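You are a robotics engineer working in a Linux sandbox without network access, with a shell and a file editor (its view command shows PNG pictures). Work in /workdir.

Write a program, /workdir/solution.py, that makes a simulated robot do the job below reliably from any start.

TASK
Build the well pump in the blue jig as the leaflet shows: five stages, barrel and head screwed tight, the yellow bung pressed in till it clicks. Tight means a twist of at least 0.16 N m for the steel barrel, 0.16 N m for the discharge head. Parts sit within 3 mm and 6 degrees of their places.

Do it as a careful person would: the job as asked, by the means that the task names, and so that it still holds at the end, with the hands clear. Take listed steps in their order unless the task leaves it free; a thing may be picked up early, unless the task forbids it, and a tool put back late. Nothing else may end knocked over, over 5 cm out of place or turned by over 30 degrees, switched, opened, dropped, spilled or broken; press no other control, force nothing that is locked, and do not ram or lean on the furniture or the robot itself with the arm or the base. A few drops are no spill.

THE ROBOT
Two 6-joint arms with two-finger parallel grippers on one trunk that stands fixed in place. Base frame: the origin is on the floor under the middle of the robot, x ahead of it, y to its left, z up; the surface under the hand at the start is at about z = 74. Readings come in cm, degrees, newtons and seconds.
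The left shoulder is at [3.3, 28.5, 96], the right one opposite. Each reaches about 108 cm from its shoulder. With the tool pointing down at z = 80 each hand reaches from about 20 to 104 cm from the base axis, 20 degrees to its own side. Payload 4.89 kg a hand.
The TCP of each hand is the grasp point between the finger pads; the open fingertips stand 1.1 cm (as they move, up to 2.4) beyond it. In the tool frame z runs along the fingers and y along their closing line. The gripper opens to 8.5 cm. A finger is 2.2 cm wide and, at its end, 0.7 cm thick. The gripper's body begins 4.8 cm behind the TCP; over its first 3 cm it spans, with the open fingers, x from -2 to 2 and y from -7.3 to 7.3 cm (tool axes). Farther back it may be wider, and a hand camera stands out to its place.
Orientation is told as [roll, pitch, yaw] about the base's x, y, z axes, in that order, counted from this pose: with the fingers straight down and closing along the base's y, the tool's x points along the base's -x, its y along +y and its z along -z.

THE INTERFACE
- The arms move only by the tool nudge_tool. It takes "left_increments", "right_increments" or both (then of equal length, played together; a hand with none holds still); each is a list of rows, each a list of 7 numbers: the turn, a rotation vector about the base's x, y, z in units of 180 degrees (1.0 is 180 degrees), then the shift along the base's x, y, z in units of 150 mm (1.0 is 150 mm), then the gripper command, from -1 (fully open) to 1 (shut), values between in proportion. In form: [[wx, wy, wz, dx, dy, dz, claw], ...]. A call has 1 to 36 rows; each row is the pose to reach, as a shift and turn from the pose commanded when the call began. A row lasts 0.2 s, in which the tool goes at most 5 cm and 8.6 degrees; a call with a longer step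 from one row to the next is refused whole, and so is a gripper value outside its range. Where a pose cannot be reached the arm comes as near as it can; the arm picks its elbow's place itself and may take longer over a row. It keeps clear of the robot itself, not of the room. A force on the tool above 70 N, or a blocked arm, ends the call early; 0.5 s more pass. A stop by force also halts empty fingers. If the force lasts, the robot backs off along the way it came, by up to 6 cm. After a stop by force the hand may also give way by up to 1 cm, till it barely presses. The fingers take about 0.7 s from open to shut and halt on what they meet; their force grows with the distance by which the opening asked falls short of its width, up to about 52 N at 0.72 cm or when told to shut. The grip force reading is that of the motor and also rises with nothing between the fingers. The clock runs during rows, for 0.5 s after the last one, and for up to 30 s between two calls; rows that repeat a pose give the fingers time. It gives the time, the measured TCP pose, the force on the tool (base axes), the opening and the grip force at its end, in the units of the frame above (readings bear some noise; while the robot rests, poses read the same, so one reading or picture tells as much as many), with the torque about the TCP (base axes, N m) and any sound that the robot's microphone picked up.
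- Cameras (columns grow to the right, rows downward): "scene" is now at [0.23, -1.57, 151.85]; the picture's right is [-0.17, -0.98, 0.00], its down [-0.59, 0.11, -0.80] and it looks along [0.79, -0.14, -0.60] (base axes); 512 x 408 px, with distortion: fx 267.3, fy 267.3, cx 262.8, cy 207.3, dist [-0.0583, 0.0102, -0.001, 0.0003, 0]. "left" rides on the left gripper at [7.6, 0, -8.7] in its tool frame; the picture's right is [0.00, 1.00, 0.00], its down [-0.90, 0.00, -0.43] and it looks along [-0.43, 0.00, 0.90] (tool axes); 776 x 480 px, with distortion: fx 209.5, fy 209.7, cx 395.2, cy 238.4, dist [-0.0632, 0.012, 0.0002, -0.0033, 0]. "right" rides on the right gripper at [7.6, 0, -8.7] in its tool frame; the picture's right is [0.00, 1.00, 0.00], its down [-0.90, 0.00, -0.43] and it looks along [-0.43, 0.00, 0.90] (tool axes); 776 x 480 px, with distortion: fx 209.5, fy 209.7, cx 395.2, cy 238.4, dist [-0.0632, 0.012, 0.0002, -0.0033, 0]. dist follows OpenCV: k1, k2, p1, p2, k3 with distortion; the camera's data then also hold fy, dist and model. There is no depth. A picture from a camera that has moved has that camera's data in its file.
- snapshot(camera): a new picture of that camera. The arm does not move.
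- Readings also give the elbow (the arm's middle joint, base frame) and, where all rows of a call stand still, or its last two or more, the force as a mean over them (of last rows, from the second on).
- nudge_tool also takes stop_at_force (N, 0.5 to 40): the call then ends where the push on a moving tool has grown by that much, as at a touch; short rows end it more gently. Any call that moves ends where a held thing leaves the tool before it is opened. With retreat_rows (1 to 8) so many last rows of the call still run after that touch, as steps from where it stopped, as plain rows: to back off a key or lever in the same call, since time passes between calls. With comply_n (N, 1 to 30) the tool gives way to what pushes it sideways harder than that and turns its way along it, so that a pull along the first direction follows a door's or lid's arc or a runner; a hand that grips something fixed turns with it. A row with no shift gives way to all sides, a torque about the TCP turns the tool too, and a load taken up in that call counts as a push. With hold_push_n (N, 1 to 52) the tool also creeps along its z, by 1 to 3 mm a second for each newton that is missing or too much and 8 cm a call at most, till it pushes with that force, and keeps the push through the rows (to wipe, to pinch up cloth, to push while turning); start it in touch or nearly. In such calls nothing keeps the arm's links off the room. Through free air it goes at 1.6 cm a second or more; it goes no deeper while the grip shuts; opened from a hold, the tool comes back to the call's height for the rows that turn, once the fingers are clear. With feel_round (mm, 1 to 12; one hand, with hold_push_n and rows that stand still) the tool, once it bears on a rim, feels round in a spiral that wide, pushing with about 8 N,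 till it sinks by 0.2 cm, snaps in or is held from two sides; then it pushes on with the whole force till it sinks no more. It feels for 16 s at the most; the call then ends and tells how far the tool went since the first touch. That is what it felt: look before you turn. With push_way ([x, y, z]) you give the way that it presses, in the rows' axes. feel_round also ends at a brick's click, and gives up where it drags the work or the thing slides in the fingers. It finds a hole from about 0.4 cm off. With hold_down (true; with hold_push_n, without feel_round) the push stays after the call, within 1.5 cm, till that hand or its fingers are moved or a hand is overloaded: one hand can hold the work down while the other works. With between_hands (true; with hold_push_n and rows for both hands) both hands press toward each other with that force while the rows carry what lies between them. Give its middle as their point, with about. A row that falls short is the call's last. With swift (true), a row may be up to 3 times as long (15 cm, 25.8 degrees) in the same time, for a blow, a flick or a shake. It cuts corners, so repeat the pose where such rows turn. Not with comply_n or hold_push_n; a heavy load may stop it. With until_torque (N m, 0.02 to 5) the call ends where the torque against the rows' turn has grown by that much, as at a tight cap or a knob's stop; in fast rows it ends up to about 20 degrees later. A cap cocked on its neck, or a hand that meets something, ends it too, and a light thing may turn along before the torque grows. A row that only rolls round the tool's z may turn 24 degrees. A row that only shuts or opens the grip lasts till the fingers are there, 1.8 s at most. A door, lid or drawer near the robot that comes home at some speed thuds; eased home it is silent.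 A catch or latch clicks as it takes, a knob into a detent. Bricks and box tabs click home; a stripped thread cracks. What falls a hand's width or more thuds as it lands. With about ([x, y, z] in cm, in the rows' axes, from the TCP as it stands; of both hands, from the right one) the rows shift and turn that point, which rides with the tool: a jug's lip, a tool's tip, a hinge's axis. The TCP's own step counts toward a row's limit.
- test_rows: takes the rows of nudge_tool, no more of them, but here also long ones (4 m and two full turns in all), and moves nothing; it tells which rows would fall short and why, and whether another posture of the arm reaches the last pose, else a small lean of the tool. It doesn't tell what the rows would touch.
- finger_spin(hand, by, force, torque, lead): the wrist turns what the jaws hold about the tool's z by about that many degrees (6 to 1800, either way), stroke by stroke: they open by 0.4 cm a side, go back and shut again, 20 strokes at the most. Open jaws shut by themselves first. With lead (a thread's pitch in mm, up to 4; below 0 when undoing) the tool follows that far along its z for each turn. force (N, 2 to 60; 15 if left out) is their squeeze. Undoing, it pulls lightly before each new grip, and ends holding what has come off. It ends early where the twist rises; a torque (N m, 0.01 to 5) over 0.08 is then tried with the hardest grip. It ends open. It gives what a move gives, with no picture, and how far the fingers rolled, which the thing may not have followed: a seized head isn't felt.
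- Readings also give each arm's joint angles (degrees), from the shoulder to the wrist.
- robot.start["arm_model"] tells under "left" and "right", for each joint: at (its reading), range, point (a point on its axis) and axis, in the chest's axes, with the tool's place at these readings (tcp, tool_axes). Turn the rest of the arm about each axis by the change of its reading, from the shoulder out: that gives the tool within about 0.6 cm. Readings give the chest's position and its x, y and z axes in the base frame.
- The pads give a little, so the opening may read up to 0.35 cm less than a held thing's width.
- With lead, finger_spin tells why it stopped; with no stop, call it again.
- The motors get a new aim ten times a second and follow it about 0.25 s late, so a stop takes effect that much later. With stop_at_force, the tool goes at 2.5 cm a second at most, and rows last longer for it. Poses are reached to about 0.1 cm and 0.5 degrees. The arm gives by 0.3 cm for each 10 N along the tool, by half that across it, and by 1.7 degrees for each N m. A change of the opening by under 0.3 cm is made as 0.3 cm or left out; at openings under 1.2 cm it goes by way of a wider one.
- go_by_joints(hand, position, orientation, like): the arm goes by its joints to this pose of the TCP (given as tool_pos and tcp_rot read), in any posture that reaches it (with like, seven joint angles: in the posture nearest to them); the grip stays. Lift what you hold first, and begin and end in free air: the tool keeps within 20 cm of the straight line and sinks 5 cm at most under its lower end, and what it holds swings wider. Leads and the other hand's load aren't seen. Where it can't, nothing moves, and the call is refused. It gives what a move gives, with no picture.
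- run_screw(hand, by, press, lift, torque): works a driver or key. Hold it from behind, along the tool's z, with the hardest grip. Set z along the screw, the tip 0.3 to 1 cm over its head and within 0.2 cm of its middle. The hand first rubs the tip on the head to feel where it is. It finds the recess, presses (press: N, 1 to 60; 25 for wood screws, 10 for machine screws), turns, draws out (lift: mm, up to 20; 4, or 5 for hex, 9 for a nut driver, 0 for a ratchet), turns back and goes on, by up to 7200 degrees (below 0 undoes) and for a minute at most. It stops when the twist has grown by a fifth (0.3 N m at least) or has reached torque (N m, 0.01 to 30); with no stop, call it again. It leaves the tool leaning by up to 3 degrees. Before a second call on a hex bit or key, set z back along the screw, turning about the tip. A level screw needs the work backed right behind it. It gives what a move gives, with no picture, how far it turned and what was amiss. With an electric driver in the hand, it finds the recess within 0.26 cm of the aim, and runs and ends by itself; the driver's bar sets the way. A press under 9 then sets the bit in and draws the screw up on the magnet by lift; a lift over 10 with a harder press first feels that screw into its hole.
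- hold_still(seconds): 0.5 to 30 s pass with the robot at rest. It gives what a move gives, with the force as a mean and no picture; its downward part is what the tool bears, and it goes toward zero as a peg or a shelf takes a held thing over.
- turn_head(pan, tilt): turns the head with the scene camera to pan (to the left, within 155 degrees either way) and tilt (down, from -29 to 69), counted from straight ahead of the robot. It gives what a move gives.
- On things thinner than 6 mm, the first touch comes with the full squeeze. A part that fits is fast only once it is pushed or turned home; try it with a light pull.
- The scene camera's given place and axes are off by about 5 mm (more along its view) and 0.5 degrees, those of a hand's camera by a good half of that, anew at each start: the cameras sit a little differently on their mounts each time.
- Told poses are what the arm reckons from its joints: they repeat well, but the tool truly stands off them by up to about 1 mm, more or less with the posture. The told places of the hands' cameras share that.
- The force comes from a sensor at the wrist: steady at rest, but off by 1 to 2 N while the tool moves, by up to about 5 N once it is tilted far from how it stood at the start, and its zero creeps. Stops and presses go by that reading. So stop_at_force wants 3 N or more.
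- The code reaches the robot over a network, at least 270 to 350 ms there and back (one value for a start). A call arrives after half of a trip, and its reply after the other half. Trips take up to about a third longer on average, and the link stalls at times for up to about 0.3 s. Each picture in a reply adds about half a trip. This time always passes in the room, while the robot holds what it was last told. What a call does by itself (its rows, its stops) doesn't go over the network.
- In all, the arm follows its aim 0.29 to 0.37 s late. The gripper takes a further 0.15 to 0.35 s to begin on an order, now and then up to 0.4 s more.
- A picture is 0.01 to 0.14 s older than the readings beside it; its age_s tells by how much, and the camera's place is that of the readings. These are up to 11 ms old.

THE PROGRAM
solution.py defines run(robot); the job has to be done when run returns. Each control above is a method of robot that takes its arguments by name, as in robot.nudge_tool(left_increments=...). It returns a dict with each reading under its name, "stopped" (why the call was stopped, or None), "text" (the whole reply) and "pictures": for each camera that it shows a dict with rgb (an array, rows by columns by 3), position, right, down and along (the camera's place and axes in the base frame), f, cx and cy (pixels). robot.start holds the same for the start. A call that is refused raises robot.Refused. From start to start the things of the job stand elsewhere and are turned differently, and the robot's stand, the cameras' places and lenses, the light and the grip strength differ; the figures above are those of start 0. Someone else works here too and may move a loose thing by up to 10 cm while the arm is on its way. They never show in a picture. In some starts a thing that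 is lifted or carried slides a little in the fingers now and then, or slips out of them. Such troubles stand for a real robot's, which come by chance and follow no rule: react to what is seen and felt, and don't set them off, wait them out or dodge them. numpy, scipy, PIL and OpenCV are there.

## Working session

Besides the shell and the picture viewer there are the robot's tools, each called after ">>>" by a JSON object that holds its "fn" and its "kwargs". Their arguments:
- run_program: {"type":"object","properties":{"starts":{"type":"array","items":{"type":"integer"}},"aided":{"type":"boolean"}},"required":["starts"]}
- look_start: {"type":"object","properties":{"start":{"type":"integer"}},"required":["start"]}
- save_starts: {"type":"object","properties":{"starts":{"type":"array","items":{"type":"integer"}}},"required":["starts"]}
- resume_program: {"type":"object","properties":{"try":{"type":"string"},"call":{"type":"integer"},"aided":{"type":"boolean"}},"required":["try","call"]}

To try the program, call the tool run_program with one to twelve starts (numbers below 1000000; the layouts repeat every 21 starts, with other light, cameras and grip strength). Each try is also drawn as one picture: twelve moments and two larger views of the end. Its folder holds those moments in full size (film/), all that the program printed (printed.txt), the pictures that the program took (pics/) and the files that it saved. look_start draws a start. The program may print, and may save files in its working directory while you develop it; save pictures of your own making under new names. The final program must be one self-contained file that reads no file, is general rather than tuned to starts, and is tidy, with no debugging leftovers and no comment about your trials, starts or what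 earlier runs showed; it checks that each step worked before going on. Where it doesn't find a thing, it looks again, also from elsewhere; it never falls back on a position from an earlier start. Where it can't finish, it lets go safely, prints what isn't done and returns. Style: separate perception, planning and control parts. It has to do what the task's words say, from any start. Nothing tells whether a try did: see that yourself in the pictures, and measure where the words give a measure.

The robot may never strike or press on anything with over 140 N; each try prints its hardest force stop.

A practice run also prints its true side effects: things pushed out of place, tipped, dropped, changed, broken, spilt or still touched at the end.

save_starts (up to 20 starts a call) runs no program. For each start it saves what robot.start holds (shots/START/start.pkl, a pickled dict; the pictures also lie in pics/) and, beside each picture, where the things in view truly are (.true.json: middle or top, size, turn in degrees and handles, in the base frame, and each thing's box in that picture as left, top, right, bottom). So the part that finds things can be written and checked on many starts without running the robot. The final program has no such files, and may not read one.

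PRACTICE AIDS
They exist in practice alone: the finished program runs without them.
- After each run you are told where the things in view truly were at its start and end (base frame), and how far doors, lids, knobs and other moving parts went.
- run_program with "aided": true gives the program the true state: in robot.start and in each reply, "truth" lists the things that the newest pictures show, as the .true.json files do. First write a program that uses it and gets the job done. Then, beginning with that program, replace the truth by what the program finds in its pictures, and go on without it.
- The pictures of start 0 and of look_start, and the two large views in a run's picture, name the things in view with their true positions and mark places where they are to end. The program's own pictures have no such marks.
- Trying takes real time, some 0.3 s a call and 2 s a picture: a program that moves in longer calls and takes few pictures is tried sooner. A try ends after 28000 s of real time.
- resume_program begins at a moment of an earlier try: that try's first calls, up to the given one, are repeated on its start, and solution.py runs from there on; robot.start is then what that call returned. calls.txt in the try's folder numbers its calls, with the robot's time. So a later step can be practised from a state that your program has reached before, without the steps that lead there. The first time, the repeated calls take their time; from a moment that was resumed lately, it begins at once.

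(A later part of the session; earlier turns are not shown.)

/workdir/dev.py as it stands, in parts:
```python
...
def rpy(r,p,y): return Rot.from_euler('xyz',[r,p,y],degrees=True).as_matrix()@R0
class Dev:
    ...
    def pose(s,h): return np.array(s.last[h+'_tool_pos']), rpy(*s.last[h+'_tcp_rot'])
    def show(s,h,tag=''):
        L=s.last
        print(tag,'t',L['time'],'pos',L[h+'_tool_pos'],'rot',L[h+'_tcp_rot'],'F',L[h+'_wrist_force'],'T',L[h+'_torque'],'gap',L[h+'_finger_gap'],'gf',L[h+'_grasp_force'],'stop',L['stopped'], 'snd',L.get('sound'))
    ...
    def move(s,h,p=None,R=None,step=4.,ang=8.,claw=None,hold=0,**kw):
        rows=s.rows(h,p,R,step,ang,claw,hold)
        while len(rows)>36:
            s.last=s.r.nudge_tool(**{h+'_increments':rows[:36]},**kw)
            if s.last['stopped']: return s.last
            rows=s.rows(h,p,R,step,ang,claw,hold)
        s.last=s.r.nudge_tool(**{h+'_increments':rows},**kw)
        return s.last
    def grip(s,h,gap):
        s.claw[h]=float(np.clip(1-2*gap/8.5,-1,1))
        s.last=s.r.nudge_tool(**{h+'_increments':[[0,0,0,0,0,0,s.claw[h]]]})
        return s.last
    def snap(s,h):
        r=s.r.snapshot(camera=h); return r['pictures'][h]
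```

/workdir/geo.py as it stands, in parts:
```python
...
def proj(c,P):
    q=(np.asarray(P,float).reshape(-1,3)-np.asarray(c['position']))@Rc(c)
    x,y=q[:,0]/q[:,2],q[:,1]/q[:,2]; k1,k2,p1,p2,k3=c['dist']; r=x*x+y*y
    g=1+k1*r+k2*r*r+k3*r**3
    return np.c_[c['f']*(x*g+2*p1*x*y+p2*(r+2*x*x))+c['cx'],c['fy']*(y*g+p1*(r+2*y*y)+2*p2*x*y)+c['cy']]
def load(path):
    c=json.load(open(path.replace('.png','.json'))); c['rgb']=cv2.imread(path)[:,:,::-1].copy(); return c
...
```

>>> {"fn": "run_program", "kwargs": {"starts": [0], "aided": true}}

```text
start 0: the program ran to its end; ended at 98 s after 78 calls; force stops 0; side effects: none; picture: runs/005_start0/film.png
truly, at the start (base frame, cm): suction housing middle [81.4, 21.5, 76.6], turned -124.0 degrees; strainer band middle [81.3, -25.9, 75.0], turned 156.0 degrees; pump shaft middle [94.5, 20.0, 81.4], turned -90.0 degrees; stage impeller middle [103.3, 24.0, 74.8], turned 178.0 degrees; stage diffuser middle [71.8, -13.0, 75.0], turned 26.0 degrees; stage impeller middle [87.4, 44.8, 74.8], turned -8.0 degrees; stage diffuser middle [66.6, -34.1, 75.0], turned -56.0 degrees; stage impeller middle [82.4, 33.4, 74.8], turned -172.0 degrees; stage diffuser middle [68.3, -46.3, 75.0], turned -163.0 degrees; stage impeller middle [91.2, -15.6, 74.8], turned 88.0 degrees; stage diffuser middle [68.8, -22.2, 75.0], turned -116.0 degrees; stage impeller middle [104.3, 34.7, 74.8], turned -39.0 degrees; stage diffuser middle [79.0, -36.2, 75.0], turned -157.0 degrees; bronze bush middle [74.6, 11.4, 74.7], turned 11.0 degrees; valve seat middle [74.5, 2.5, 75.0], turned -2.0 degrees; valve poppet middle [72.8, 32.6, 74.9], turned -143.0 degrees
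truly, at the end (base frame, cm): suction housing middle [81.4, 21.5, 76.6], turned -124.0 degrees; strainer band middle [81.3, -25.9, 75.0], turned 156.0 degrees; pump shaft middle [94.5, 20.0, 81.4], turned -90.0 degrees; stage impeller middle [103.3, 24.0, 74.8], turned 178.0 degrees; stage diffuser middle [71.8, -13.0, 75.0], turned 26.0 degrees; stage impeller middle [87.4, 44.8, 74.8], turned -8.0 degrees; stage diffuser middle [66.6, -34.1, 75.0], turned -56.0 degrees; stage impeller middle [82.4, 33.4, 74.8], turned -172.0 degrees; stage diffuser middle [68.3, -46.3, 75.0], turned -163.0 degrees; stage impeller middle [91.2, -15.6, 74.8], turned 88.0 degrees; stage diffuser middle [68.8, -22.2, 75.0], turned -116.0 degrees; stage impeller middle [104.3, 34.7, 74.8], turned -39.0 degrees; stage diffuser middle [79.0, -36.2, 75.0], turned -157.0 degrees; valve seat middle [74.5, 2.5, 75.0], turned -2.0 degrees; valve poppet middle [72.8, 32.6, 74.9], turned -143.0 degrees; valve spring middle [94.7, 25.7, 74.8], turned -82.0 degrees
T [0.05, 0.06, 0.01] gap 8.52 gf 0.0 stop None snd None
housing t 23.8 pos [87.86, 21.53, 82.18] rot [0.1, 0.1, -0.1] F [0.5, 0.2, -0.7] T [-0.05, 0.07, -0.01] gap 8.52 gf 0.2 stop None snd None
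housing t 25.8 pos [79.39, 21.45, 82.25] rot [0.1, -0.2, -0.1] F [0.6, -0.5, -0.9] T [0.08, 0.09, 0.0] gap 8.52 gf 0.0 stop None snd None
bush t 29.3 pos [81.07, 11.35, 78.64] rot [0.2, 0.0, -0.1] F [0.5, 0.4, 0.1] T [-0.07, 0.07, 0.0] gap 8.52 gf 0.0 stop None snd None
bush t 31.3 pos [72.59, 11.47, 78.6] rot [0.1, -0.2, 0.0] F [1.1, -0.2, -0.9] T [0.04, 0.17, -0.01] gap 8.52 gf 0.0 stop None snd None
seat t 35.1 pos [80.98, 2.51, 78.92] rot [0.1, 0.4, 0.0] F [0.5, -0.3, -0.1] T [0.03, 0.06, 0.02] gap 8.52 gf 0.0 stop None snd None
seat t 37.0 pos [72.49, 2.54, 79.03] rot [-0.1, -0.4, 0.0] F [0.2, 0.8, -0.6] T [-0.11, 0.04, -0.02] gap 8.52 gf 0.1 stop None snd None
diff t 60.9 pos [75.26, -22.18, 79.03] rot [-0.1, 0.1, 0.0] F [-0.1, 0.0, 0.0] T [0.0, -0.03, 0.01] gap 8.52 gf 0.1 stop None snd None
diff t 62.9 pos [66.81, -22.24, 78.96] rot [0.0, -0.3, 0.0] F [-0.1, 0.0, 0.5] T [0.01, -0.01, 0.01] gap 8.52 gf 0.1 stop None snd None
band t 67.1 pos [87.84, -25.86, 78.96] rot [0.1, 0.2, 0.0] F [-0.1, -0.3, 0.3] T [0.06, 0.0, 0.0] gap 8.52 gf 0.1 stop None snd None
band t 69.1 pos [79.23, -25.94, 79.07] rot [0.1, -0.2, 0.0] F [-0.4, -0.4, -0.3] T [0.05, -0.04, 0.0] gap 8.52 gf 0.0 stop None snd None
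head t 73.0 pos [87.8, -15.36, 81.44] rot [-0.1, 0.1, 0.0] F [-0.3, -0.5, 0.9] T [0.07, -0.05, 0.01] gap 8.52 gf 0.0 stop None snd None
head t 75.0 pos [79.34, -15.49, 81.53] rot [-0.1, 0.0, 0.0] F [-0.1, 0.1, 0.3] T [0.01, -0.01, 0.0] gap 8.52 gf 0.0 stop None snd None
jig t 78.8 pos [90.9, -5.4, 79.38] rot [0.1, -0.2, 0.0] F [-0.1, 0.1, 0.3] T [0.0, -0.01, 0.0] gap 8.52 gf 0.1 stop None snd None
jig t 80.8 pos [82.97, -5.1, 78.89] rot [0.1, -0.3, -0.1] F [-0.3, -0.2, 0.0] T [0.04, -0.03, -0.01] gap 8.52 gf 0.0 stop None snd None
barrel t 86.4 pos [96.45, -27.0, 83.02] rot [-0.2, 0.0, -0.1] F [-0.9, 0.1, -0.2] T [0.0, -0.14, 0.0] gap 8.52 gf 0.0 stop None snd None
barrel t 88.4 pos [88.04, -26.99, 82.95] rot [-0.2, -0.2, -0.1] F [-0.1, -0.5, 0.7] T [0.07, -0.01, 0.01] gap 8.52 gf 0.1 stop None snd None
bung t 94.3 pos [95.98, -51.94, 79.07] rot [-0.1, 0.0, -0.1] F [-1.0, -0.5, 0.0] T [0.08, -0.14, 0.02] gap 8.52 gf 0.1 stop None snd None
bung t 96.3 pos [87.49, -52.05, 78.94] rot [-0.1, -0.2, -0.1] F [0.1, -0.2, 0.2] T [0.05, 0.03, 0.0] gap 8.52 gf 0.0 stop None snd None
```

```bash
cd /workdir; ls runs/005_start0; head -c 1500 runs/005_start0/printed.txt; cat > tmp/crop.py <<'E'
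import sys; sys.path.insert(0,'/workdir')
from geo import *
def virt(c,P,half,n=400):
    """pinhole view from the camera's place, aimed at P"""
    p=np.asarray(c['position'],float); a=np.asarray(P,float)-p; D=np.linalg.norm(a); a/=D
    r=np.asarray(c['right'],float); r=r-a*(r@a); r/=np.linalg.norm(r); d=np.cross(a,r)
    u,v=np.meshgrid(np.linspace(half,-half,n),np.linspace(half,-half,n))
    Q=np.asarray(P)+u[...,None]*r+v[...,None]*d
    m=proj(c,Q).reshape(n,n,2).astype(np.float32)
    return cv2.remap(c['rgb'],m[...,0],m[...,1],cv2.INTER_CUBIC)[:,:,::-1].copy()
if __name__=='__main__':
    L=pickle.load(open('runs/005_start0/looks.pkl','rb'))
    T={'poppet':(72.8,32.6,75,3),'imp':(82.4,33.4,74.8,3),'imp2':(87.4,44.8,74.8,3),'housing':(81.4,21.5,77,5),'bush':(74.6,11.4,74.7,2),'seat':(74.5,2.5,75,3.5),'diff':(68.8,-22.2,75,3.5),'band':(81.3,-25.9,75,3.8),'head':(81.3,-15.4,76.5,4.5),'jig':(85.5,-5,75,8),'barrel':(93.1,-27.1,77,8),'bung':(90,-52,75,3)}
    ims=[virt(L[k+str(i)],v[:3],v[3]) for k,v in T.items() for i in (0,1)]
    cv2.imwrite('tmp/a.png',np.vstack([np.hstack(ims[4*k:4*k+4]) for k in range(3)]))
    cv2.imwrite('tmp/b.png',np.vstack([np.hstack(ims[4*k:4*k+4]) for k in range(3,6)]))
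    seen={}
    for k,c in L.items():
        for t in c.get('truth') or []: seen[t['name']]=t
    for t in seen.values(): print(t)
E
python3 tmp/crop.py
```

```text
calls.txt
film
film.png
looks.pkl
pics
printed.txt
solution.py
[('suction housing', [81.4, 21.5, 76.6]), ('strainer band', [81.3, -25.9, 75.0]), ('pump shaft', [94.5, 20.0, 81.4]), ('stage impeller', [103.3, 24.0, 74.8]), ('stage diffuser', [71.8, -13.0, 75.0]), ('stage impeller', [87.4, 44.8, 74.8]), ('stage diffuser', [66.6, -34.1, 75.0]), ('stage impeller', [82.4, 33.4, 74.8]), ('stage diffuser', [68.3, -46.3, 75.0]), ('stage impeller', [91.2, -15.6, 74.8]), ('stage diffuser', [68.8, -22.2, 75.0]), ('stage impeller', [104.3, 34.7, 74.8]), ('stage diffuser', [79.0, -36.2, 75.0]), ('bronze bush', [74.6, 11.4, 74.7]), ('valve seat', [74.5, 2.5, 75.0]), ('valve poppet', [72.8, 32.6, 74.9])]
poppet t 3.8 pos [79.26, 32.59, 79.04] rot [0.0, 0.2, -0.1] F [0.3, 0.1, -0.8] T [-0.03, 0.03, 0.01] gap 8.52 gf 0.1 stop None snd None
poppet t 5.8 pos [70.79, 32.63, 79.02] rot [-0.1, -0.6, 0.4] F [0.3, -0.5, -0.4] T [0.08, 0.05, 0.02] gap 8.52 gf 0.0 stop None snd None
imp t 9.9 pos [88.83, 33.4, 78.59] rot [-0.1, 0.0, -0.1] F [-0.2, -0.5, -0.8] T [0.06, -0.04, 0.01] gap 8.52 gf 0.1 stop None snd None
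imp t 11.9 pos [80.46, 33.43, 78.55] rot [-0.1, -0.3, -0.1] F [0.3, 0.4, -0.2] T [-0.05, 0.05, 0.01] gap 8.52 gf 0.0 stop None snd None
imp2 t 16.0 pos [93.83, 44.83, 78.55] rot [-0.2, 0.3, 0.4] F [-0.7, -0.3, -0.2] T [0.03, -0.1, 0.02] gap 8.52 gf 0.0 stop None snd None
imp2 t 18.0 pos [85.47, 44.8, 78.63] rot [-0.1, -0.2, -0.1] F [0.4, -0.3, -0.7] T [0.05, 0.06, 0.01] gap 8.52 gf 0.0 stop None snd None
housing t 23.8 pos [87.86, 21.53, 82.18] rot [0.{'name': 'suction housing', 'centre': [81.4, 21.5, 76.6], 'size': [6.0, 6.0, 5.2], 'yaw': -124.0, 'tilt': 0, 'foot_top_z': [74.0, 79.2]}
{'name': 'strainer band', 'centre': [81.3, -25.9, 75.0], 'size': [6.0, 6.0, 2.0], 'yaw': 156.0, 'tilt': 0, 'foot_top_z': [74.0, 76.0]}
{'name': 'pump shaft', 'centre': [94.5, 20.0, 81.4], 'size': [2.0, 2.0, 14.0], 'yaw': -90.0, 'tilt': 0, 'foot_top_z': [74.4, 88.4]}
{'name': 'stage impeller', 'centre': [104.3, 34.7, 74.8], 'size': [4.4, 4.4, 1.6], 'yaw': -39.0, 'tilt': 0, 'foot_top_z': [74.0, 75.6]}
{'name': 'stage diffuser', 'centre': [79.0, -36.2, 75.0], 'size': [5.5, 5.5, 2.0], 'yaw': -157.0, 'tilt': 0, 'foot_top_z': [74.0, 75.9]}
{'name': 'bronze bush', 'centre': [74.6, 11.4, 74.7], 'size': [1.5, 1.5, 1.4], 'yaw': 11.0, 'tilt': 0, 'foot_top_z': [74.0, 75.4]}
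{'name': 'valve seat', 'centre': [74.5, 2.5, 75.0], 'size': [5.5, 5.5, 2.0], 'yaw': -2.0, 'tilt': 0, 'foot_top_z': [74.0, 76.0]}
{'name': 'valve poppet', 'centre': [72.8, 32.6, 74.9], 'size': [4.0, 4.0, 1.9], 'yaw': -143.0, 'tilt': 0, 'foot_top_z': [74.0, 75.9]}
{'name': 'valve spring', 'centre': [94.7, 25.7, 74.8], 'size': [3.3, 3.3, 1.7], 'yaw': -82.0, 'tilt': 0, 'foot_top_z': [74.0, 75.7]}
```

View /workdir/tmp/a.png

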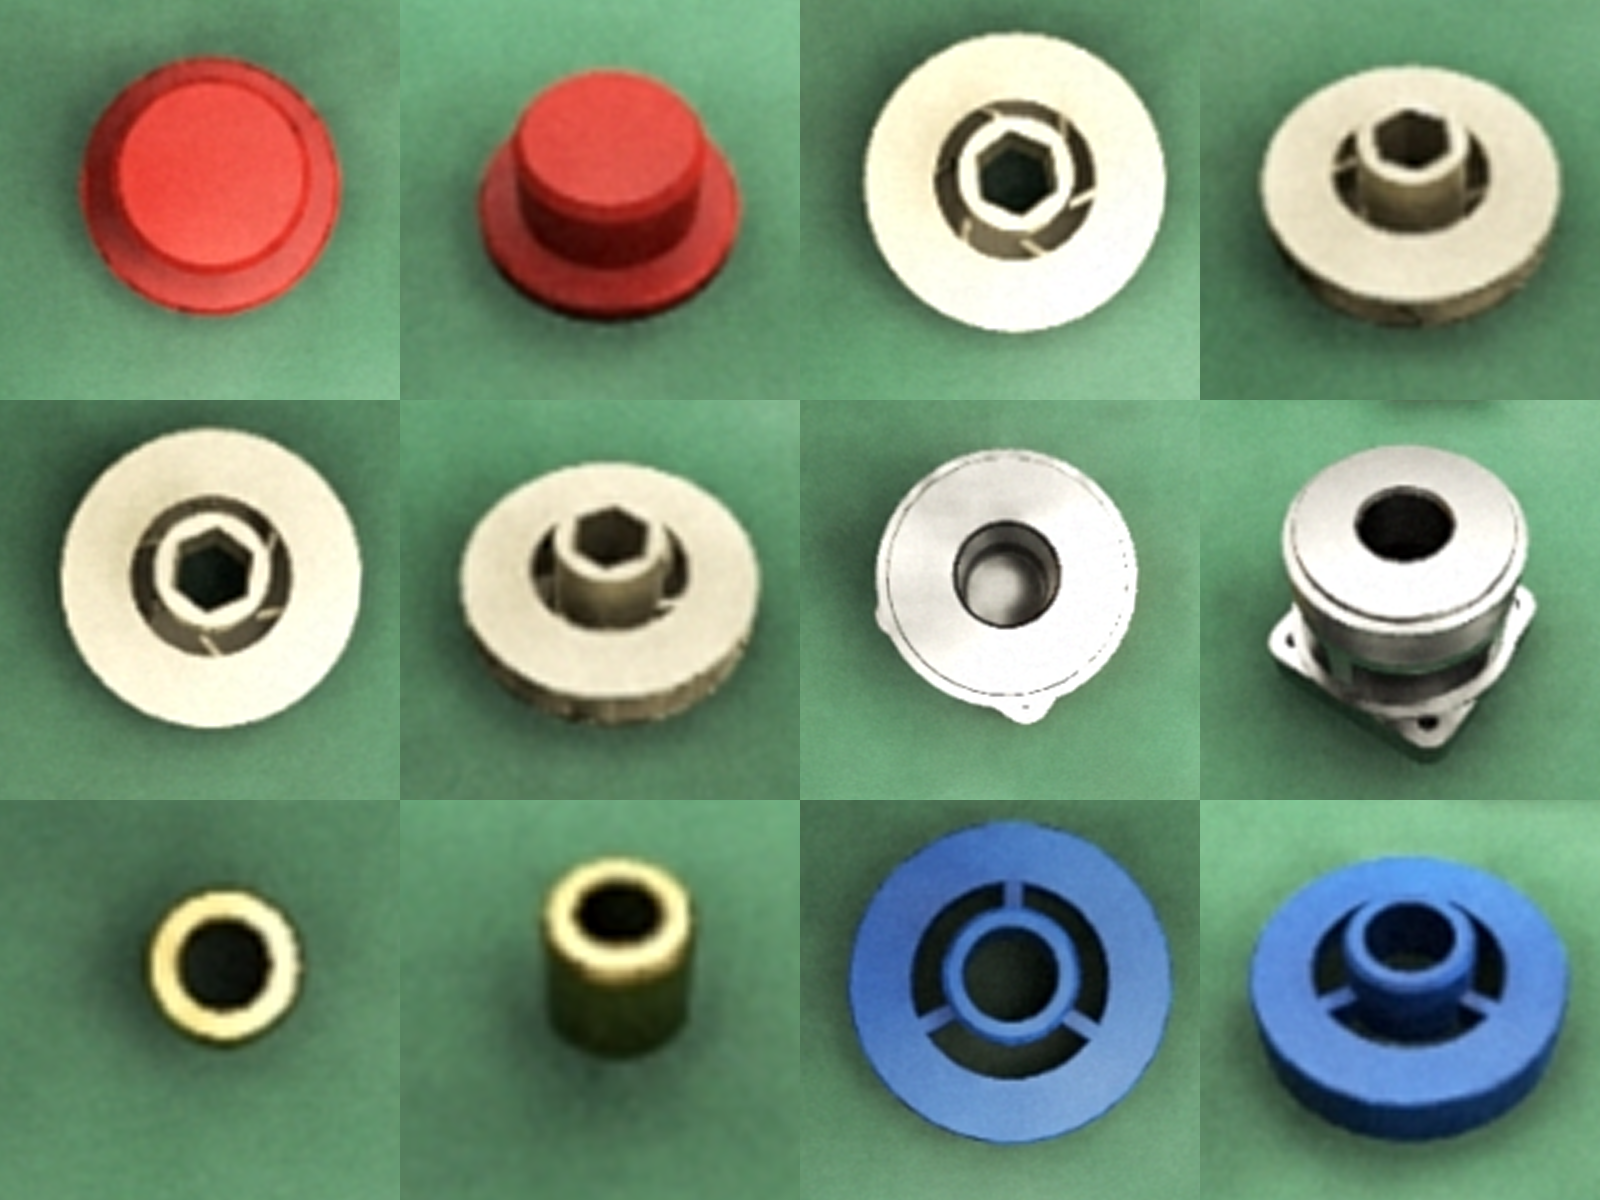

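View /workdir/tmp/b.png

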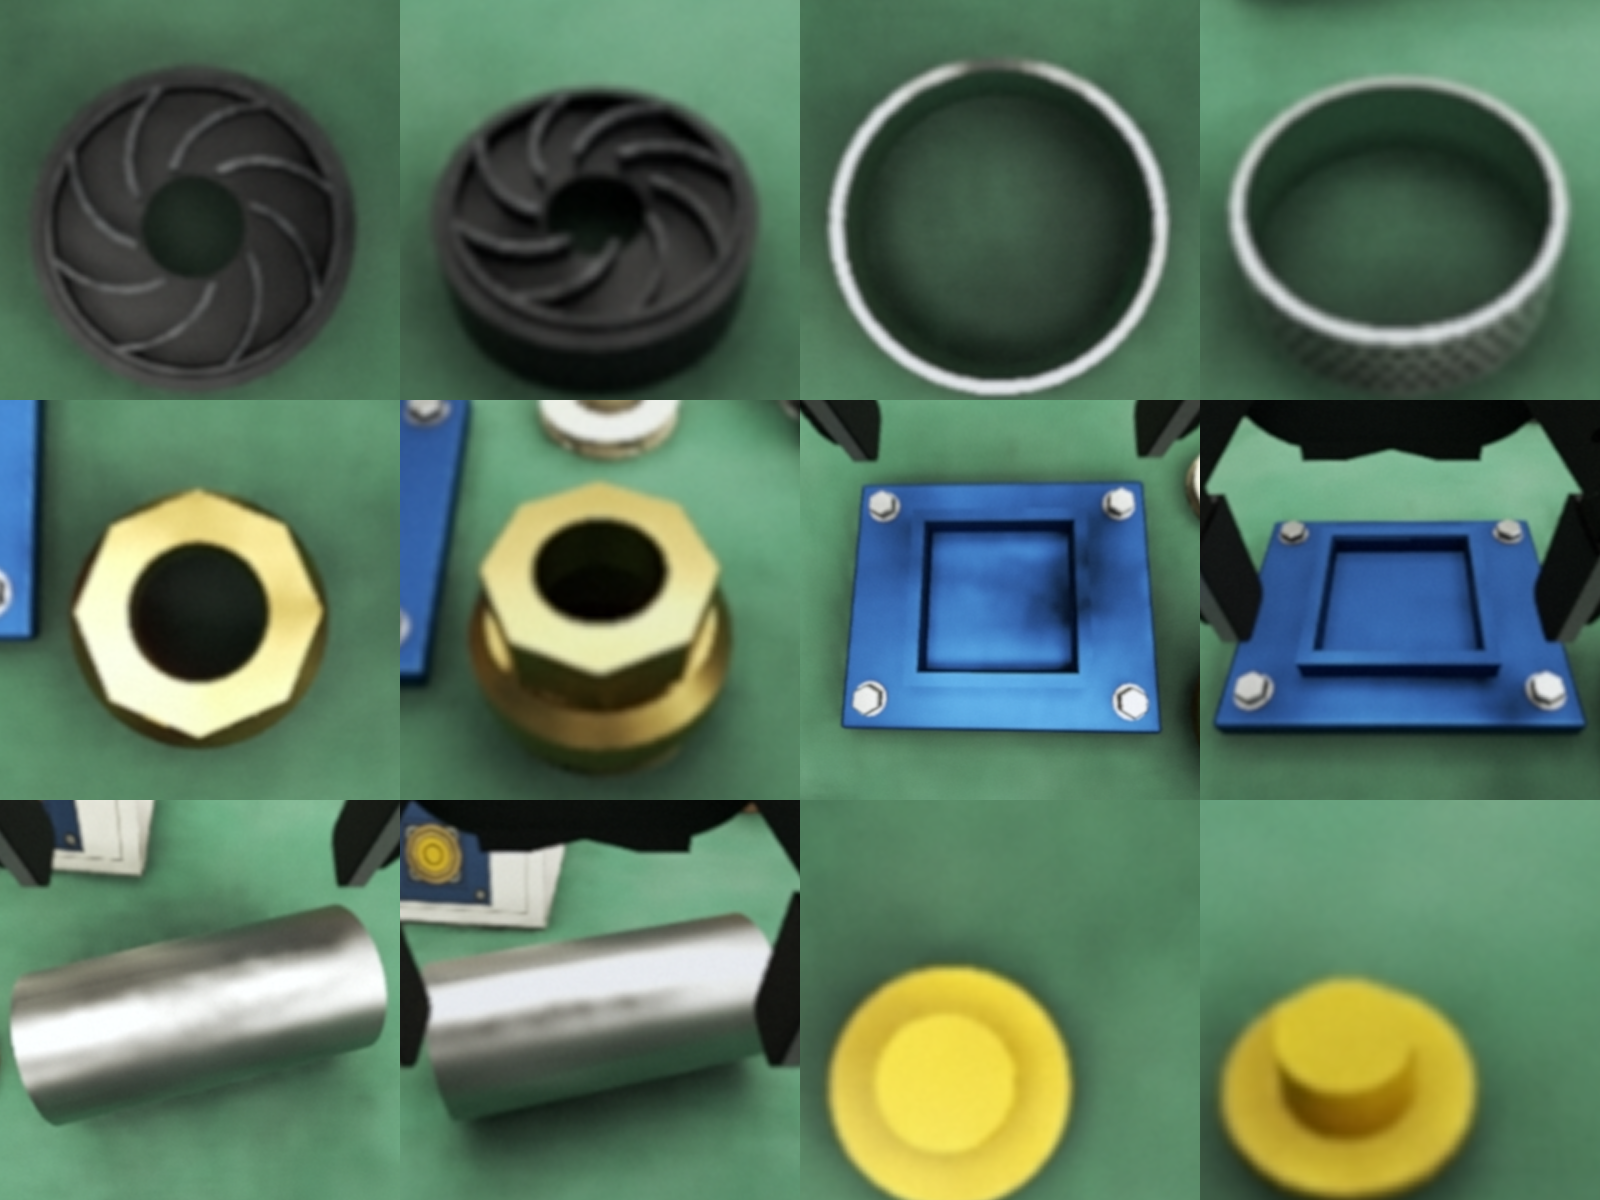

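```bash
cd /workdir; python3 - <<'E'
import sys; sys.path.insert(0,'/workdir/tmp')
from crop import *
L=pickle.load(open('runs/005_start0/looks.pkl','rb'))
ims=[virt(L['shaft0'],(94.5,20,82),8,530),virt(L['shaft0'],(94.5,20,87),2.5,530),virt(L['shaft1'],(94.5,20,82),9,530),virt(L['shaft2'],(94.5,20,84),5,530),virt(L['spring0'],(94.7,25.7,74.8),3,530),virt(L['spring0'],(94.5,20,79),7,530)]
cv2.imwrite('tmp/a.png',np.vstack([np.hstack(ims[:3]),np.hstack(ims[3:])]))
cv2.imwrite('tmp/b.png',cv2.resize(L['shaft1']['rgb'][:,:,::-1],None,fx=2,fy=2,interpolation=cv2.INTER_CUBIC))
E
```

```text
(no output)
```

View /workdir/tmp/a.png

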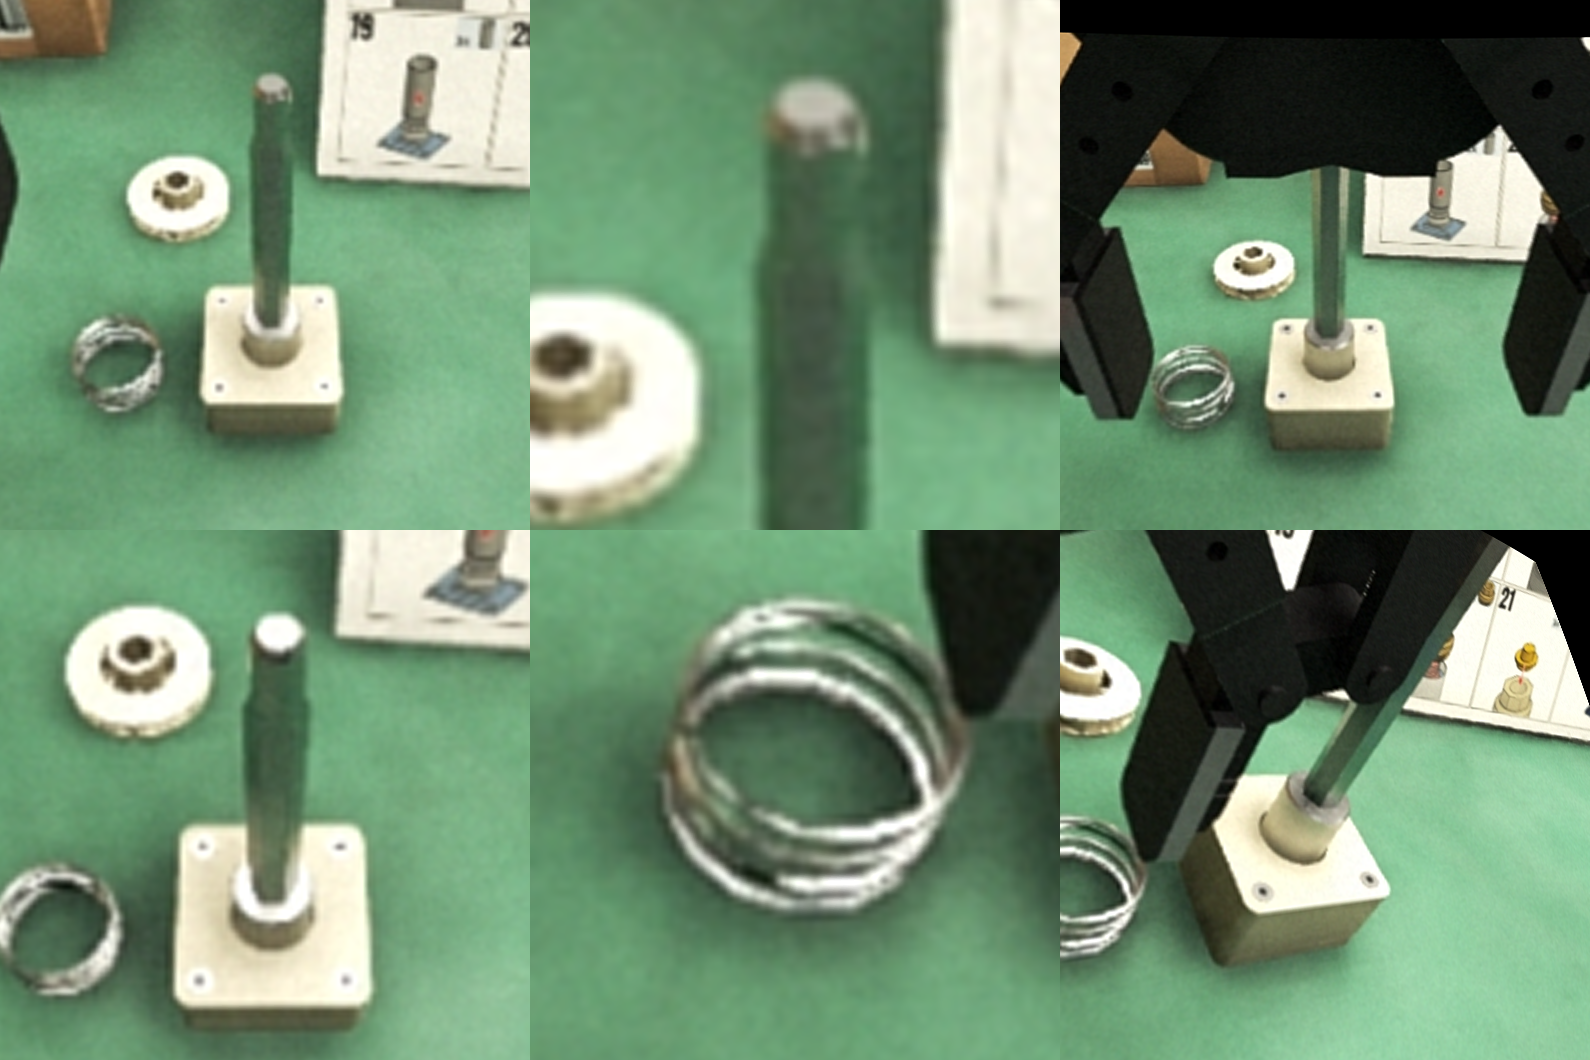

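View /workdir/tmp/b.png

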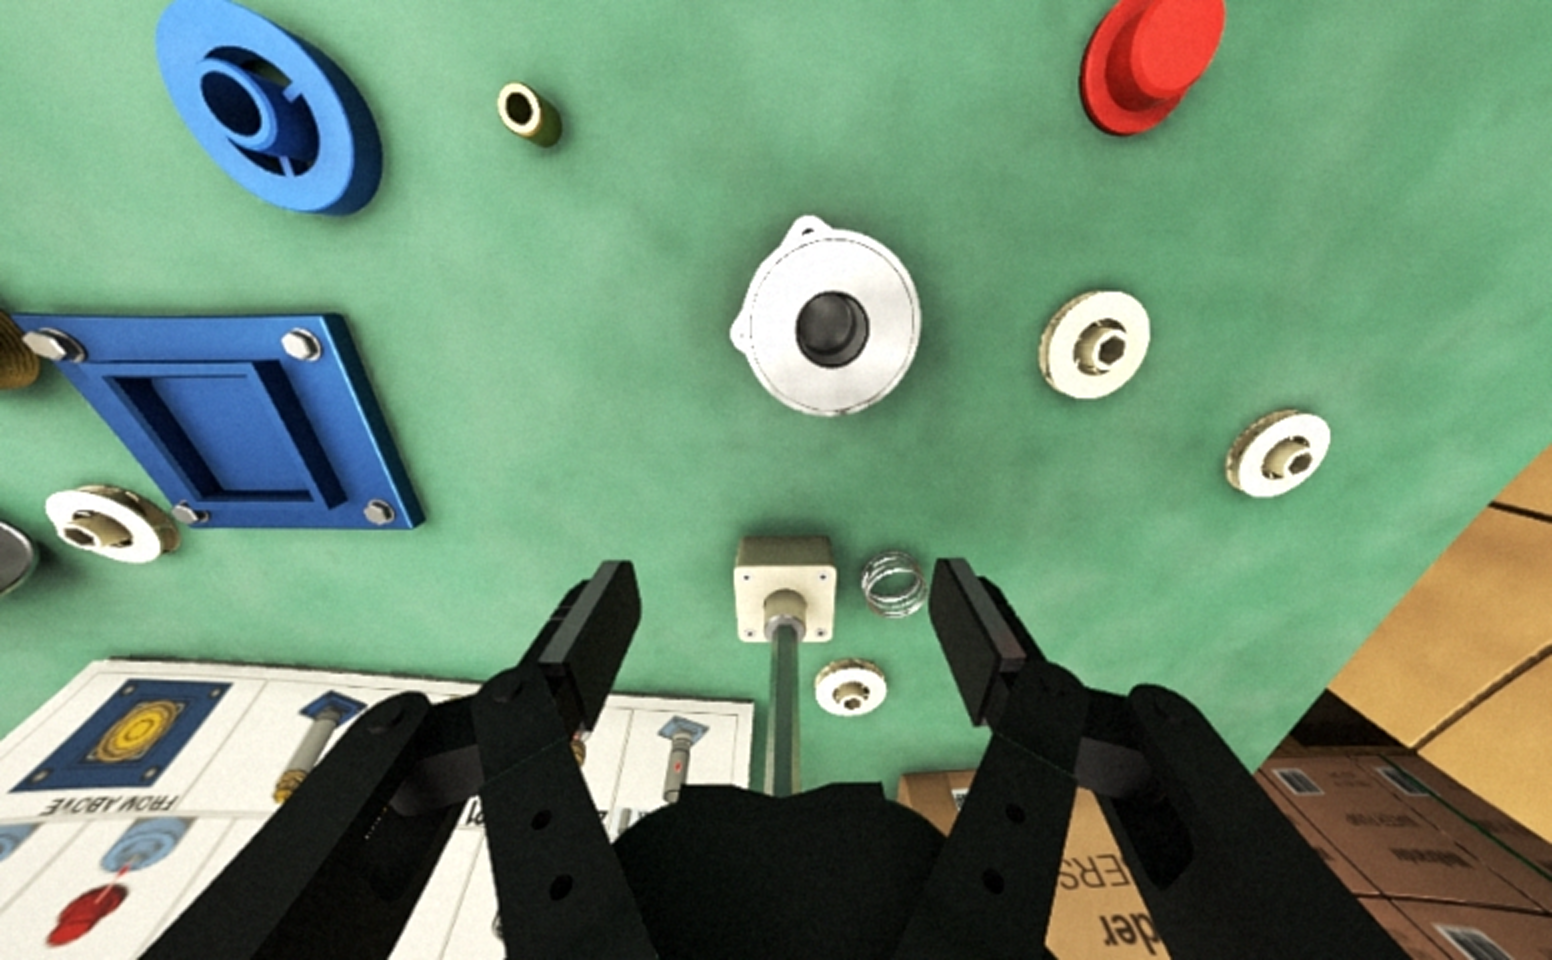

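```bash
cd /workdir; grep -o '"pump shaft[^}]*' shots/*/pics/000_left.true.json | cut -c1-130; cat > solution.py <<'E'
import sys,time; sys.path.insert(0,'/workdir')
from dev import *
def run(robot):
    d=Dev(robot); out={}
    t0=time.time()
    d.move('right',[68,-57,80],rpy(0,0,0))
    for gap in (8.5,7,6,5.5,4.4,3.3,1.5,0):
        d.grip('right',gap)
        d.move('right',[68,-57,77.2],rpy(0,0,0))
        d.last=robot.hold_still(seconds=.5); d.show('right','free')
        d.move('right',[68,-57,74.5],None,step=.15,stop_at_force=4); d.show('right','touch %s'%gap)
        if gap==8.5: print(d.last['text'])
        d.last=robot.hold_still(seconds=.5); d.show('right','rest')
        d.move('right',[68,-57,78],None)
    print('real',time.time()-t0,time.process_time())
    d.grip('right',5.5)
    d.move('right',[68,-40,100],rpy(0,0,0))
    d.move('right',[68,-8,100],rpy(0,0,0))
    d.move('left',[64,14,107],rpy(-60,0,0)@Rot.from_euler('z',90,degrees=True).as_matrix()); 
    for i in range(3):
        c=d.snap('left'); print(c['position'],c['along'],c['age_s'])
    c['other']=d.pose('right'); out['side']=c
    d.move('right',None,rpy(0,0,-90)); c=d.snap('left'); c['other']=d.pose('right'); out['front']=c
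    d.grip('right',8.5); c=d.snap('left'); c['other']=d.pose('right'); out['front2']=c
    print('real',time.time()-t0)
    pickle.dump(out,open('looks.pkl','wb'))
E
```

```text
shots/0/pics/000_left.true.json:"pump shaft", "centre": [94.5, 20.0, 81.4], "size": [2.0, 2.0, 14.0], "yaw": -90.0, "tilt": 0, "fo
shots/1/pics/000_left.true.json:"pump shaft", "centre": [94.5, 30.0, 81.4], "size": [2.0, 2.0, 14.0], "yaw": -90.0, "tilt": 0, "fo
shots/2/pics/000_left.true.json:"pump shaft", "centre": [94.5, 25.0, 81.4], "size": [2.0, 2.0, 14.0], "yaw": -90.0, "tilt": 0, "fo
shots/3/pics/000_left.true.json:"pump shaft", "centre": [94.5, 25.0, 81.4], "size": [2.0, 2.0, 14.0], "yaw": -90.0, "tilt": 0, "fo
shots/4/pics/000_left.true.json:"pump shaft", "centre": [94.5, 30.0, 81.4], "size": [2.0, 2.0, 14.0], "yaw": -90.0, "tilt": 0, "fo
shots/5/pics/000_left.true.json:"pump shaft", "centre": [94.5, 25.0, 81.4], "size": [2.0, 2.0, 14.0], "yaw": -90.0, "tilt": 0, "fo
shots/6/pics/000_left.true.json:"pump shaft", "centre": [94.5, 15.0, 81.4], "size": [2.0, 2.0, 14.0], "yaw": -90.0, "tilt": 0, "fo
shots/7/pics/000_left.true.json:"pump shaft", "centre": [94.5, 25.0, 81.4], "size": [2.0, 2.0, 14.0], "yaw": -90.0, "tilt": 0, "fo
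shots/8/pics/000_left.true.json:"pump shaft", "centre": [94.5, 30.0, 81.4], "size": [2.0, 2.0, 14.0], "yaw": -90.0, "tilt": 0, "fo
shots/9/pics/000_left.true.json:"pump shaft", "centre": [94.5, 25.0, 81.4], "size": [2.0, 2.0, 14.0], "yaw": -90.0, "tilt": 0, "fo
```

>>> {"fn": "run_program", "kwargs": {"starts": [0]}}

```text
start 0: the program ran to its end; ended at 96 s after 60 calls; force stops 0; side effects: none; picture: runs/006_start0/film.png
truly, at the start (base frame, cm): suction housing middle [81.4, 21.5, 76.6], turned -124.0 degrees; strainer band middle [81.3, -25.9, 75.0], turned 156.0 degrees; pump shaft middle [94.5, 20.0, 81.4], turned -90.0 degrees; stage impeller middle [103.3, 24.0, 74.8], turned 178.0 degrees; stage diffuser middle [71.8, -13.0, 75.0], turned 26.0 degrees; stage impeller middle [87.4, 44.8, 74.8], turned -8.0 degrees; stage diffuser middle [66.6, -34.1, 75.0], turned -56.0 degrees; stage impeller middle [82.4, 33.4, 74.8], turned -172.0 degrees; stage diffuser middle [68.3, -46.3, 75.0], turned -163.0 degrees; stage impeller middle [91.2, -15.6, 74.8], turned 88.0 degrees; stage diffuser middle [68.8, -22.2, 75.0], turned -116.0 degrees; stage impeller middle [104.3, 34.7, 74.8], turned -39.0 degrees; stage diffuser middle [79.0, -36.2, 75.0], turned -157.0 degrees; bronze bush middle [74.6, 11.4, 74.7], turned 11.0 degrees; valve seat middle [74.5, 2.5, 75.0], turned -2.0 degrees; valve poppet middle [72.8, 32.6, 74.9], turned -143.0 degrees
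truly, at the end (base frame, cm): suction housing middle [81.4, 21.5, 76.6], turned -124.0 degrees; strainer band middle [81.3, -25.9, 75.0], turned 156.0 degrees; pump shaft middle [94.5, 20.0, 81.4], turned -90.0 degrees; stage diffuser middle [71.8, -13.0, 75.0], turned 26.0 degrees; stage impeller middle [87.4, 44.8, 74.8], turned -8.0 degrees; stage diffuser middle [66.6, -34.1, 75.0], turned -56.0 degrees; stage impeller middle [82.4, 33.4, 74.8], turned -172.0 degrees; stage diffuser middle [68.3, -46.3, 75.0], turned -163.0 degrees; stage impeller middle [91.2, -15.6, 74.8], turned 88.0 degrees; stage diffuser middle [68.8, -22.2, 75.0], turned -116.0 degrees; stage diffuser middle [79.0, -36.2, 75.0], turned -157.0 degrees; bronze bush middle [74.6, 11.4, 74.7], turned 11.0 degrees; valve seat middle [74.5, 2.5, 75.0], turned -2.0 degrees; valve poppet middle [72.8, 32.6, 74.9], turned -143.0 degrees; valve spring middle [94.7, 25.7, 74.8], turned -82.0 degrees; steel barrel middle [93.1, -27.1, 77.0], turned 104.0 degrees
5.7 pos [67.93, -57.01, 77.16] rot [-0.1, -0.1, 0.0] F [-0.6, 0.0, 0.2] T [0.01, -0.08, -0.01] gap 4.39 gf 0.1 stop None snd None
touch 4.4 t 48.4 pos [67.99, -57.02, 76.14] rot [-0.1, -0.1, 0.0] F [-0.4, 0.5, 1.3] T [-0.06, -0.07, -0.01] gap 4.44 gf 0.1 stop stopped in row 10 (right hand): the force on the tool changed by as much as was asked; the commanded pose now lies on the row's line, as far along as the tool got snd None
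rest t 49.7 pos [67.99, -57.02, 76.15] rot [-0.1, -0.1, 0.0] F [-0.3, 0.7, 0.7] T [-0.07, -0.03, 0.0] gap 4.44 gf 0.1 stop None snd None
free t 55.0 pos [68.0, -57.02, 77.11] rot [-0.1, -0.2, 0.0] F [-0.2, 0.1, 0.0] T [-0.02, -0.03, 0.01] gap 3.31 gf 0.1 stop None snd None
touch 3.3 t 57.7 pos [67.98, -57.03, 76.27] rot [-0.1, -0.1, 0.0] F [0.2, 0.1, 1.2] T [0.01, -0.02, 0.01] gap 3.31 gf 0.3 stop stopped in row 9 (right hand): the force on the tool changed by as much as was asked; the commanded pose now lies on the row's line, as far along as the tool got snd None
rest t 59.0 pos [67.98, -57.03, 76.27] rot [-0.1, -0.2, 0.0] F [0.0, 0.3, 0.4] T [0.01, 0.0, 0.01] gap 3.31 gf 0.4 stop None snd None
free t 64.1 pos [68.1, -56.99, 77.19] rot [0.0, 0.3, 0.0] F [-0.4, -0.4, 0.2] T [0.06, -0.04, 0.0] gap 1.51 gf 0.1 stop None snd None
touch 1.5 t 66.5 pos [68.0, -56.98, 76.38] rot [0.0, 0.3, 0.0] F [-0.2, 0.1, 0.7] T [-0.02, -0.05, 0.01] gap 1.51 gf 0.0 stop stopped in row 8 (right hand): the force on the tool changed by as much as was asked; the commanded pose now lies on the row's line, as far along as the tool got snd None
rest t 67.7 pos [68.0, -56.98, 76.38] rot [0.0, 0.3, 0.0] F [-0.6, 0.1, 0.1] T [0.0, -0.08, 0.01] gap 1.51 gf 0.1 stop None snd None
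free t 72.8 pos [68.03, -57.03, 77.2] rot [-0.1, -0.2, 0.0] F [-0.3, 0.4, 0.6] T [-0.06, -0.04, 0.02] gap 0.0 gf 38.5 stop None snd None
touch 0 t 75.6 pos [68.02, -57.01, 76.32] rot [-0.1, -0.1, 0.0] F [-0.3, 0.1, 1.2] T [-0.02, -0.06, 0.02] gap 0.0 gf 38.6 stop stopped in row 10 (right hand): the force on the tool changed by as much as was asked; the commanded pose now lies on the row's line, as far along as the tool got snd None
rest t 76.8 pos [68.01, -57.01, 76.32] rot [-0.1, -0.2, 0.0] F [-0.7, 0.2, 0.5] T [-0.02, -0.08, 0.01] gap 0.0 gf 38.7 stop None snd None
real 46.34764528274536 0.418809623
[ 64.01  25.4  104.91] [ 0.0029 -0.9965 -0.0835] 0.036
[ 64.    25.4  104.91] [ 0.0031 -0.9964 -0.084 ] 0.042
[ 64.    25.4  104.91] [ 0.0032 -0.9964 -0.084 ] 0.023
real 61.708171129226685
```

```bash
cd /workdir; cat runs/006_start0/printed.txt | head -60
```

```text
free t 6.0 pos [68.02, -57.02, 77.16] rot [0.0, 0.1, 0.0] F [-1.0, 0.1, 0.6] T [-0.01, -0.14, 0.0] gap 8.52 gf 0.0 stop None snd None
touch 8.5 t 10.2 pos [67.97, -56.97, 75.03] rot [0.0, 0.1, 0.0] F [-0.9, 0.1, 0.9] T [-0.01, -0.14, 0.03] gap 8.52 gf 0.2 stop stopped in row 17 (right hand): the force on the tool changed by as much as was asked; the commanded pose now lies on the row's line, as far along as the tool got snd None
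time: 10.2
left_tool_pos: [61.15, 17.18, 103.47]
left_tcp_rot: [0.0, 0.0, -0.1]
left_wrist_force: [0.0, 0.3, -1.0]
left_torque: [-0.04, 0.0, 0.01]
left_finger_gap: 8.52
left_grasp_force: 0.0
left_joint angles: [11.4, 14.9, 0.0, 88.9, 103.8, 90.0, 11.3]
left_elbow: [16.6, 39.09, 137.09]
right_tool_pos: [67.97, -56.97, 75.03]
right_tcp_rot: [0.0, 0.1, 0.0]
right_wrist_force: [-0.9, 0.1, 0.9]
right_torque: [-0.01, -0.14, 0.03]
right_finger_gap: 8.52
right_grasp_force: 0.2
right_joint angles: [-25.7, 39.1, 0.0, 100.2, 139.2, 90.0, -25.7]
right_elbow: [30.51, -53.01, 129.01]
right joints allow a turn about the tool's z of: [200.0, -150.0]
chest position: [0.01, 0.01, 96.0]
chest axes: [[1.0, 0.0, 0.0], [0.0, 1.0, 0.0], [0.0, 0.0, 1.0]]
head pan, tilt: [-10.0, 37.1]
stopped in row 17 (right hand): the force on the tool changed by as much as was asked; the commanded pose now lies on the row's line, as far along as the tool got
rest t 11.5 pos [67.97, -56.98, 75.03] rot [0.0, 0.1, 0.0] F [-1.2, 0.0, 0.1] T [0.01, -0.15, 0.02] gap 8.52 gf 0.0 stop None snd None
free t 16.6 pos [67.99, -57.01, 77.19] rot [-0.1, -0.1, 0.0] F [-0.4, -0.2, 0.6] T [0.05, -0.04, 0.0] gap 7.0 gf 0.0 stop None snd None
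touch 7 t 20.2 pos [67.99, -57.02, 75.54] rot [0.0, -0.1, 0.0] F [-0.3, -0.1, 0.9] T [0.04, -0.04, 0.02] gap 7.03 gf 0.2 stop stopped in row 14 (right hand): the force on the tool changed by as much as was asked; the commanded pose now lies on the row's line, as far along as the tool got snd None
rest t 21.5 pos [67.99, -57.02, 75.54] rot [-0.1, -0.1, 0.0] F [-0.4, 0.0, 0.5] T [0.01, -0.05, 0.01] gap 7.03 gf 0.0 stop None snd None
free t 26.6 pos [68.07, -57.03, 77.16] rot [-0.1, -0.1, 0.0] F [0.3, -0.1, 0.6] T [0.01, 0.05, 0.0] gap 6.0 gf 0.1 stop None snd None
touch 6 t 29.9 pos [67.96, -57.02, 75.84] rot [0.0, -0.1, 0.0] F [-0.1, 0.1, 1.1] T [0.02, -0.02, -0.01] gap 6.04 gf 0.1 stop stopped in row 12 (right hand): the force on the tool changed by as much as was asked; the commanded pose now lies on the row's line, as far along as the tool got snd None
rest t 31.2 pos [67.95, -57.02, 75.84] rot [-0.1, -0.1, 0.0] F [-0.1, 0.1, 0.6] T [0.01, 0.0, 0.0] gap 6.04 gf 0.3 stop None snd None
free t 36.1 pos [67.97, -57.04, 77.15] rot [0.4, -0.2, 0.0] F [-0.3, 0.2, 0.9] T [-0.01, -0.04, 0.02] gap 5.52 gf 0.1 stop None snd None
touch 5.5 t 39.3 pos [67.98, -56.96, 75.95] rot [0.3, -0.2, 0.0] F [-0.3, 0.3, 1.5] T [0.02, 0.0, 0.0] gap 5.52 gf 0.1 stop stopped in row 12 (right hand): the force on the tool changed by as much as was asked; the commanded pose now lies on the row's line, as far along as the tool got snd None
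rest t 40.6 pos [67.98, -56.98, 75.96] rot [0.4, -0.2, 0.0] F [-0.1, 0.1, 1.0] T [0.01, 0.01, 0.01] gap 5.52 gf 0.0 stop None snd None
free t 45.7 pos [67.93, -57.01, 77.16] rot [-0.1, -0.1, 0.0] F [-0.6, 0.0, 0.2] T [0.01, -0.08, -0.01] gap 4.39 gf 0.1 stop None snd None
touch 4.4 t 48.4 pos [67.99, -57.02, 76.14] rot [-0.1, -0.1, 0.0] F [-0.4, 0.5, 1.3] T [-0.06, -0.07, -0.01] gap 4.44 gf 0.1 stop stopped in row 10 (right hand): the force on the tool changed by as much as was asked; the commanded pose now lies on the row's line, as far along as the tool got snd None
rest t 49.7 pos [67.99, -57.02, 76.15] rot [-0.1, -0.1, 0.0] F [-0.3, 0.7, 0.7] T [-0.07, -0.03, 0.0] gap 4.44 gf 0.1 stop None snd None
free t 55.0 pos [68.0, -57.02, 77.11] rot [-0.1, -0.2, 0.0] F [-0.2, 0.1, 0.0] T [-0.02, -0.03, 0.01] gap 3.31 gf 0.1 stop None snd None
touch 3.3 t 57.7 pos [67.98, -57.03, 76.27] rot [-0.1, -0.1, 0.0] F [0.2, 0.1, 1.2] T [0.01, -0.02, 0.01] gap 3.31 gf 0.3 stop stopped in row 9 (right hand): the force on the tool changed by as much as was asked; the commanded pose now lies on the row's line, as far along as the tool got snd None
rest t 59.0 pos [67.98, -57.03, 76.27] rot [-0.1, -0.2, 0.0] F [0.0, 0.3, 0.4] T [0.01, 0.0, 0.01] gap 3.31 gf 0.4 stop None snd None
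free t 64.1 pos [68.1, -56.99, 77.19] rot [0.0, 0.3, 0.0] F [-0.4, -0.4, 0.2] T [0.06, -0.04, 0.0] gap 1.51 gf 0.1 stop None snd None
touch 1.5 t 66.5 pos [68.0, -56.98, 76.38] rot [0.0, 0.3, 0.0] F [-0.2, 0.1, 0.7] T [-0.02, -0.05, 0.01] gap 1.51 gf 0.0 stop stopped in row 8 (right hand): the force on the tool changed by as much as was asked; the commanded pose now lies on the row's line, as far along as the tool got snd None
rest t 67.7 pos [68.0, -56.98, 76.38] rot [0.0, 0.3, 0.0] F [-0.6, 0.1, 0.1] T [0.0, -0.08, 0.01] gap 1.51 gf 0.1 stop None snd None
free t 72.8 pos [68.03, -57.03, 77.2] rot [-0.1, -0.2, 0.0] F [-0.3, 0.4, 0.6] T [-0.06, -0.04, 0.02] gap 0.0 gf 38.5 stop None snd None
touch 0 t 75.6 pos [68.02, -57.01, 76.32] rot [-0.1, -0.1, 0.0] F [-0.3, 0.1, 1.2] T [-0.02, -0.06, 0.02] gap 0.0 gf 38.6 stop stopped in row 10 (right hand): the force on the tool changed by as much as was asked; the commanded pose now lies on the row's line, as far along as the tool got snd None
rest t 76.8 pos [68.01, -57.01, 76.32] rot [-0.1, -0.2, 0.0] F [-0.7, 0.2, 0.5] T [-0.02, -0.08, 0.01] gap 0.0 gf 38.7 stop None snd None
real 46.34764528274536 0.418809623
[ 64.01  25.4  104.91] [ 0.0029 -0.9965 -0.0835] 0.036
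[ 64.    25.4  104.91] [ 0.0031 -0.9964 -0.084 ] 0.042
[ 64.    25.4  104.91] [ 0.0032 -0.9964 -0.084 ] 0.023
real 61.708171129226685
```

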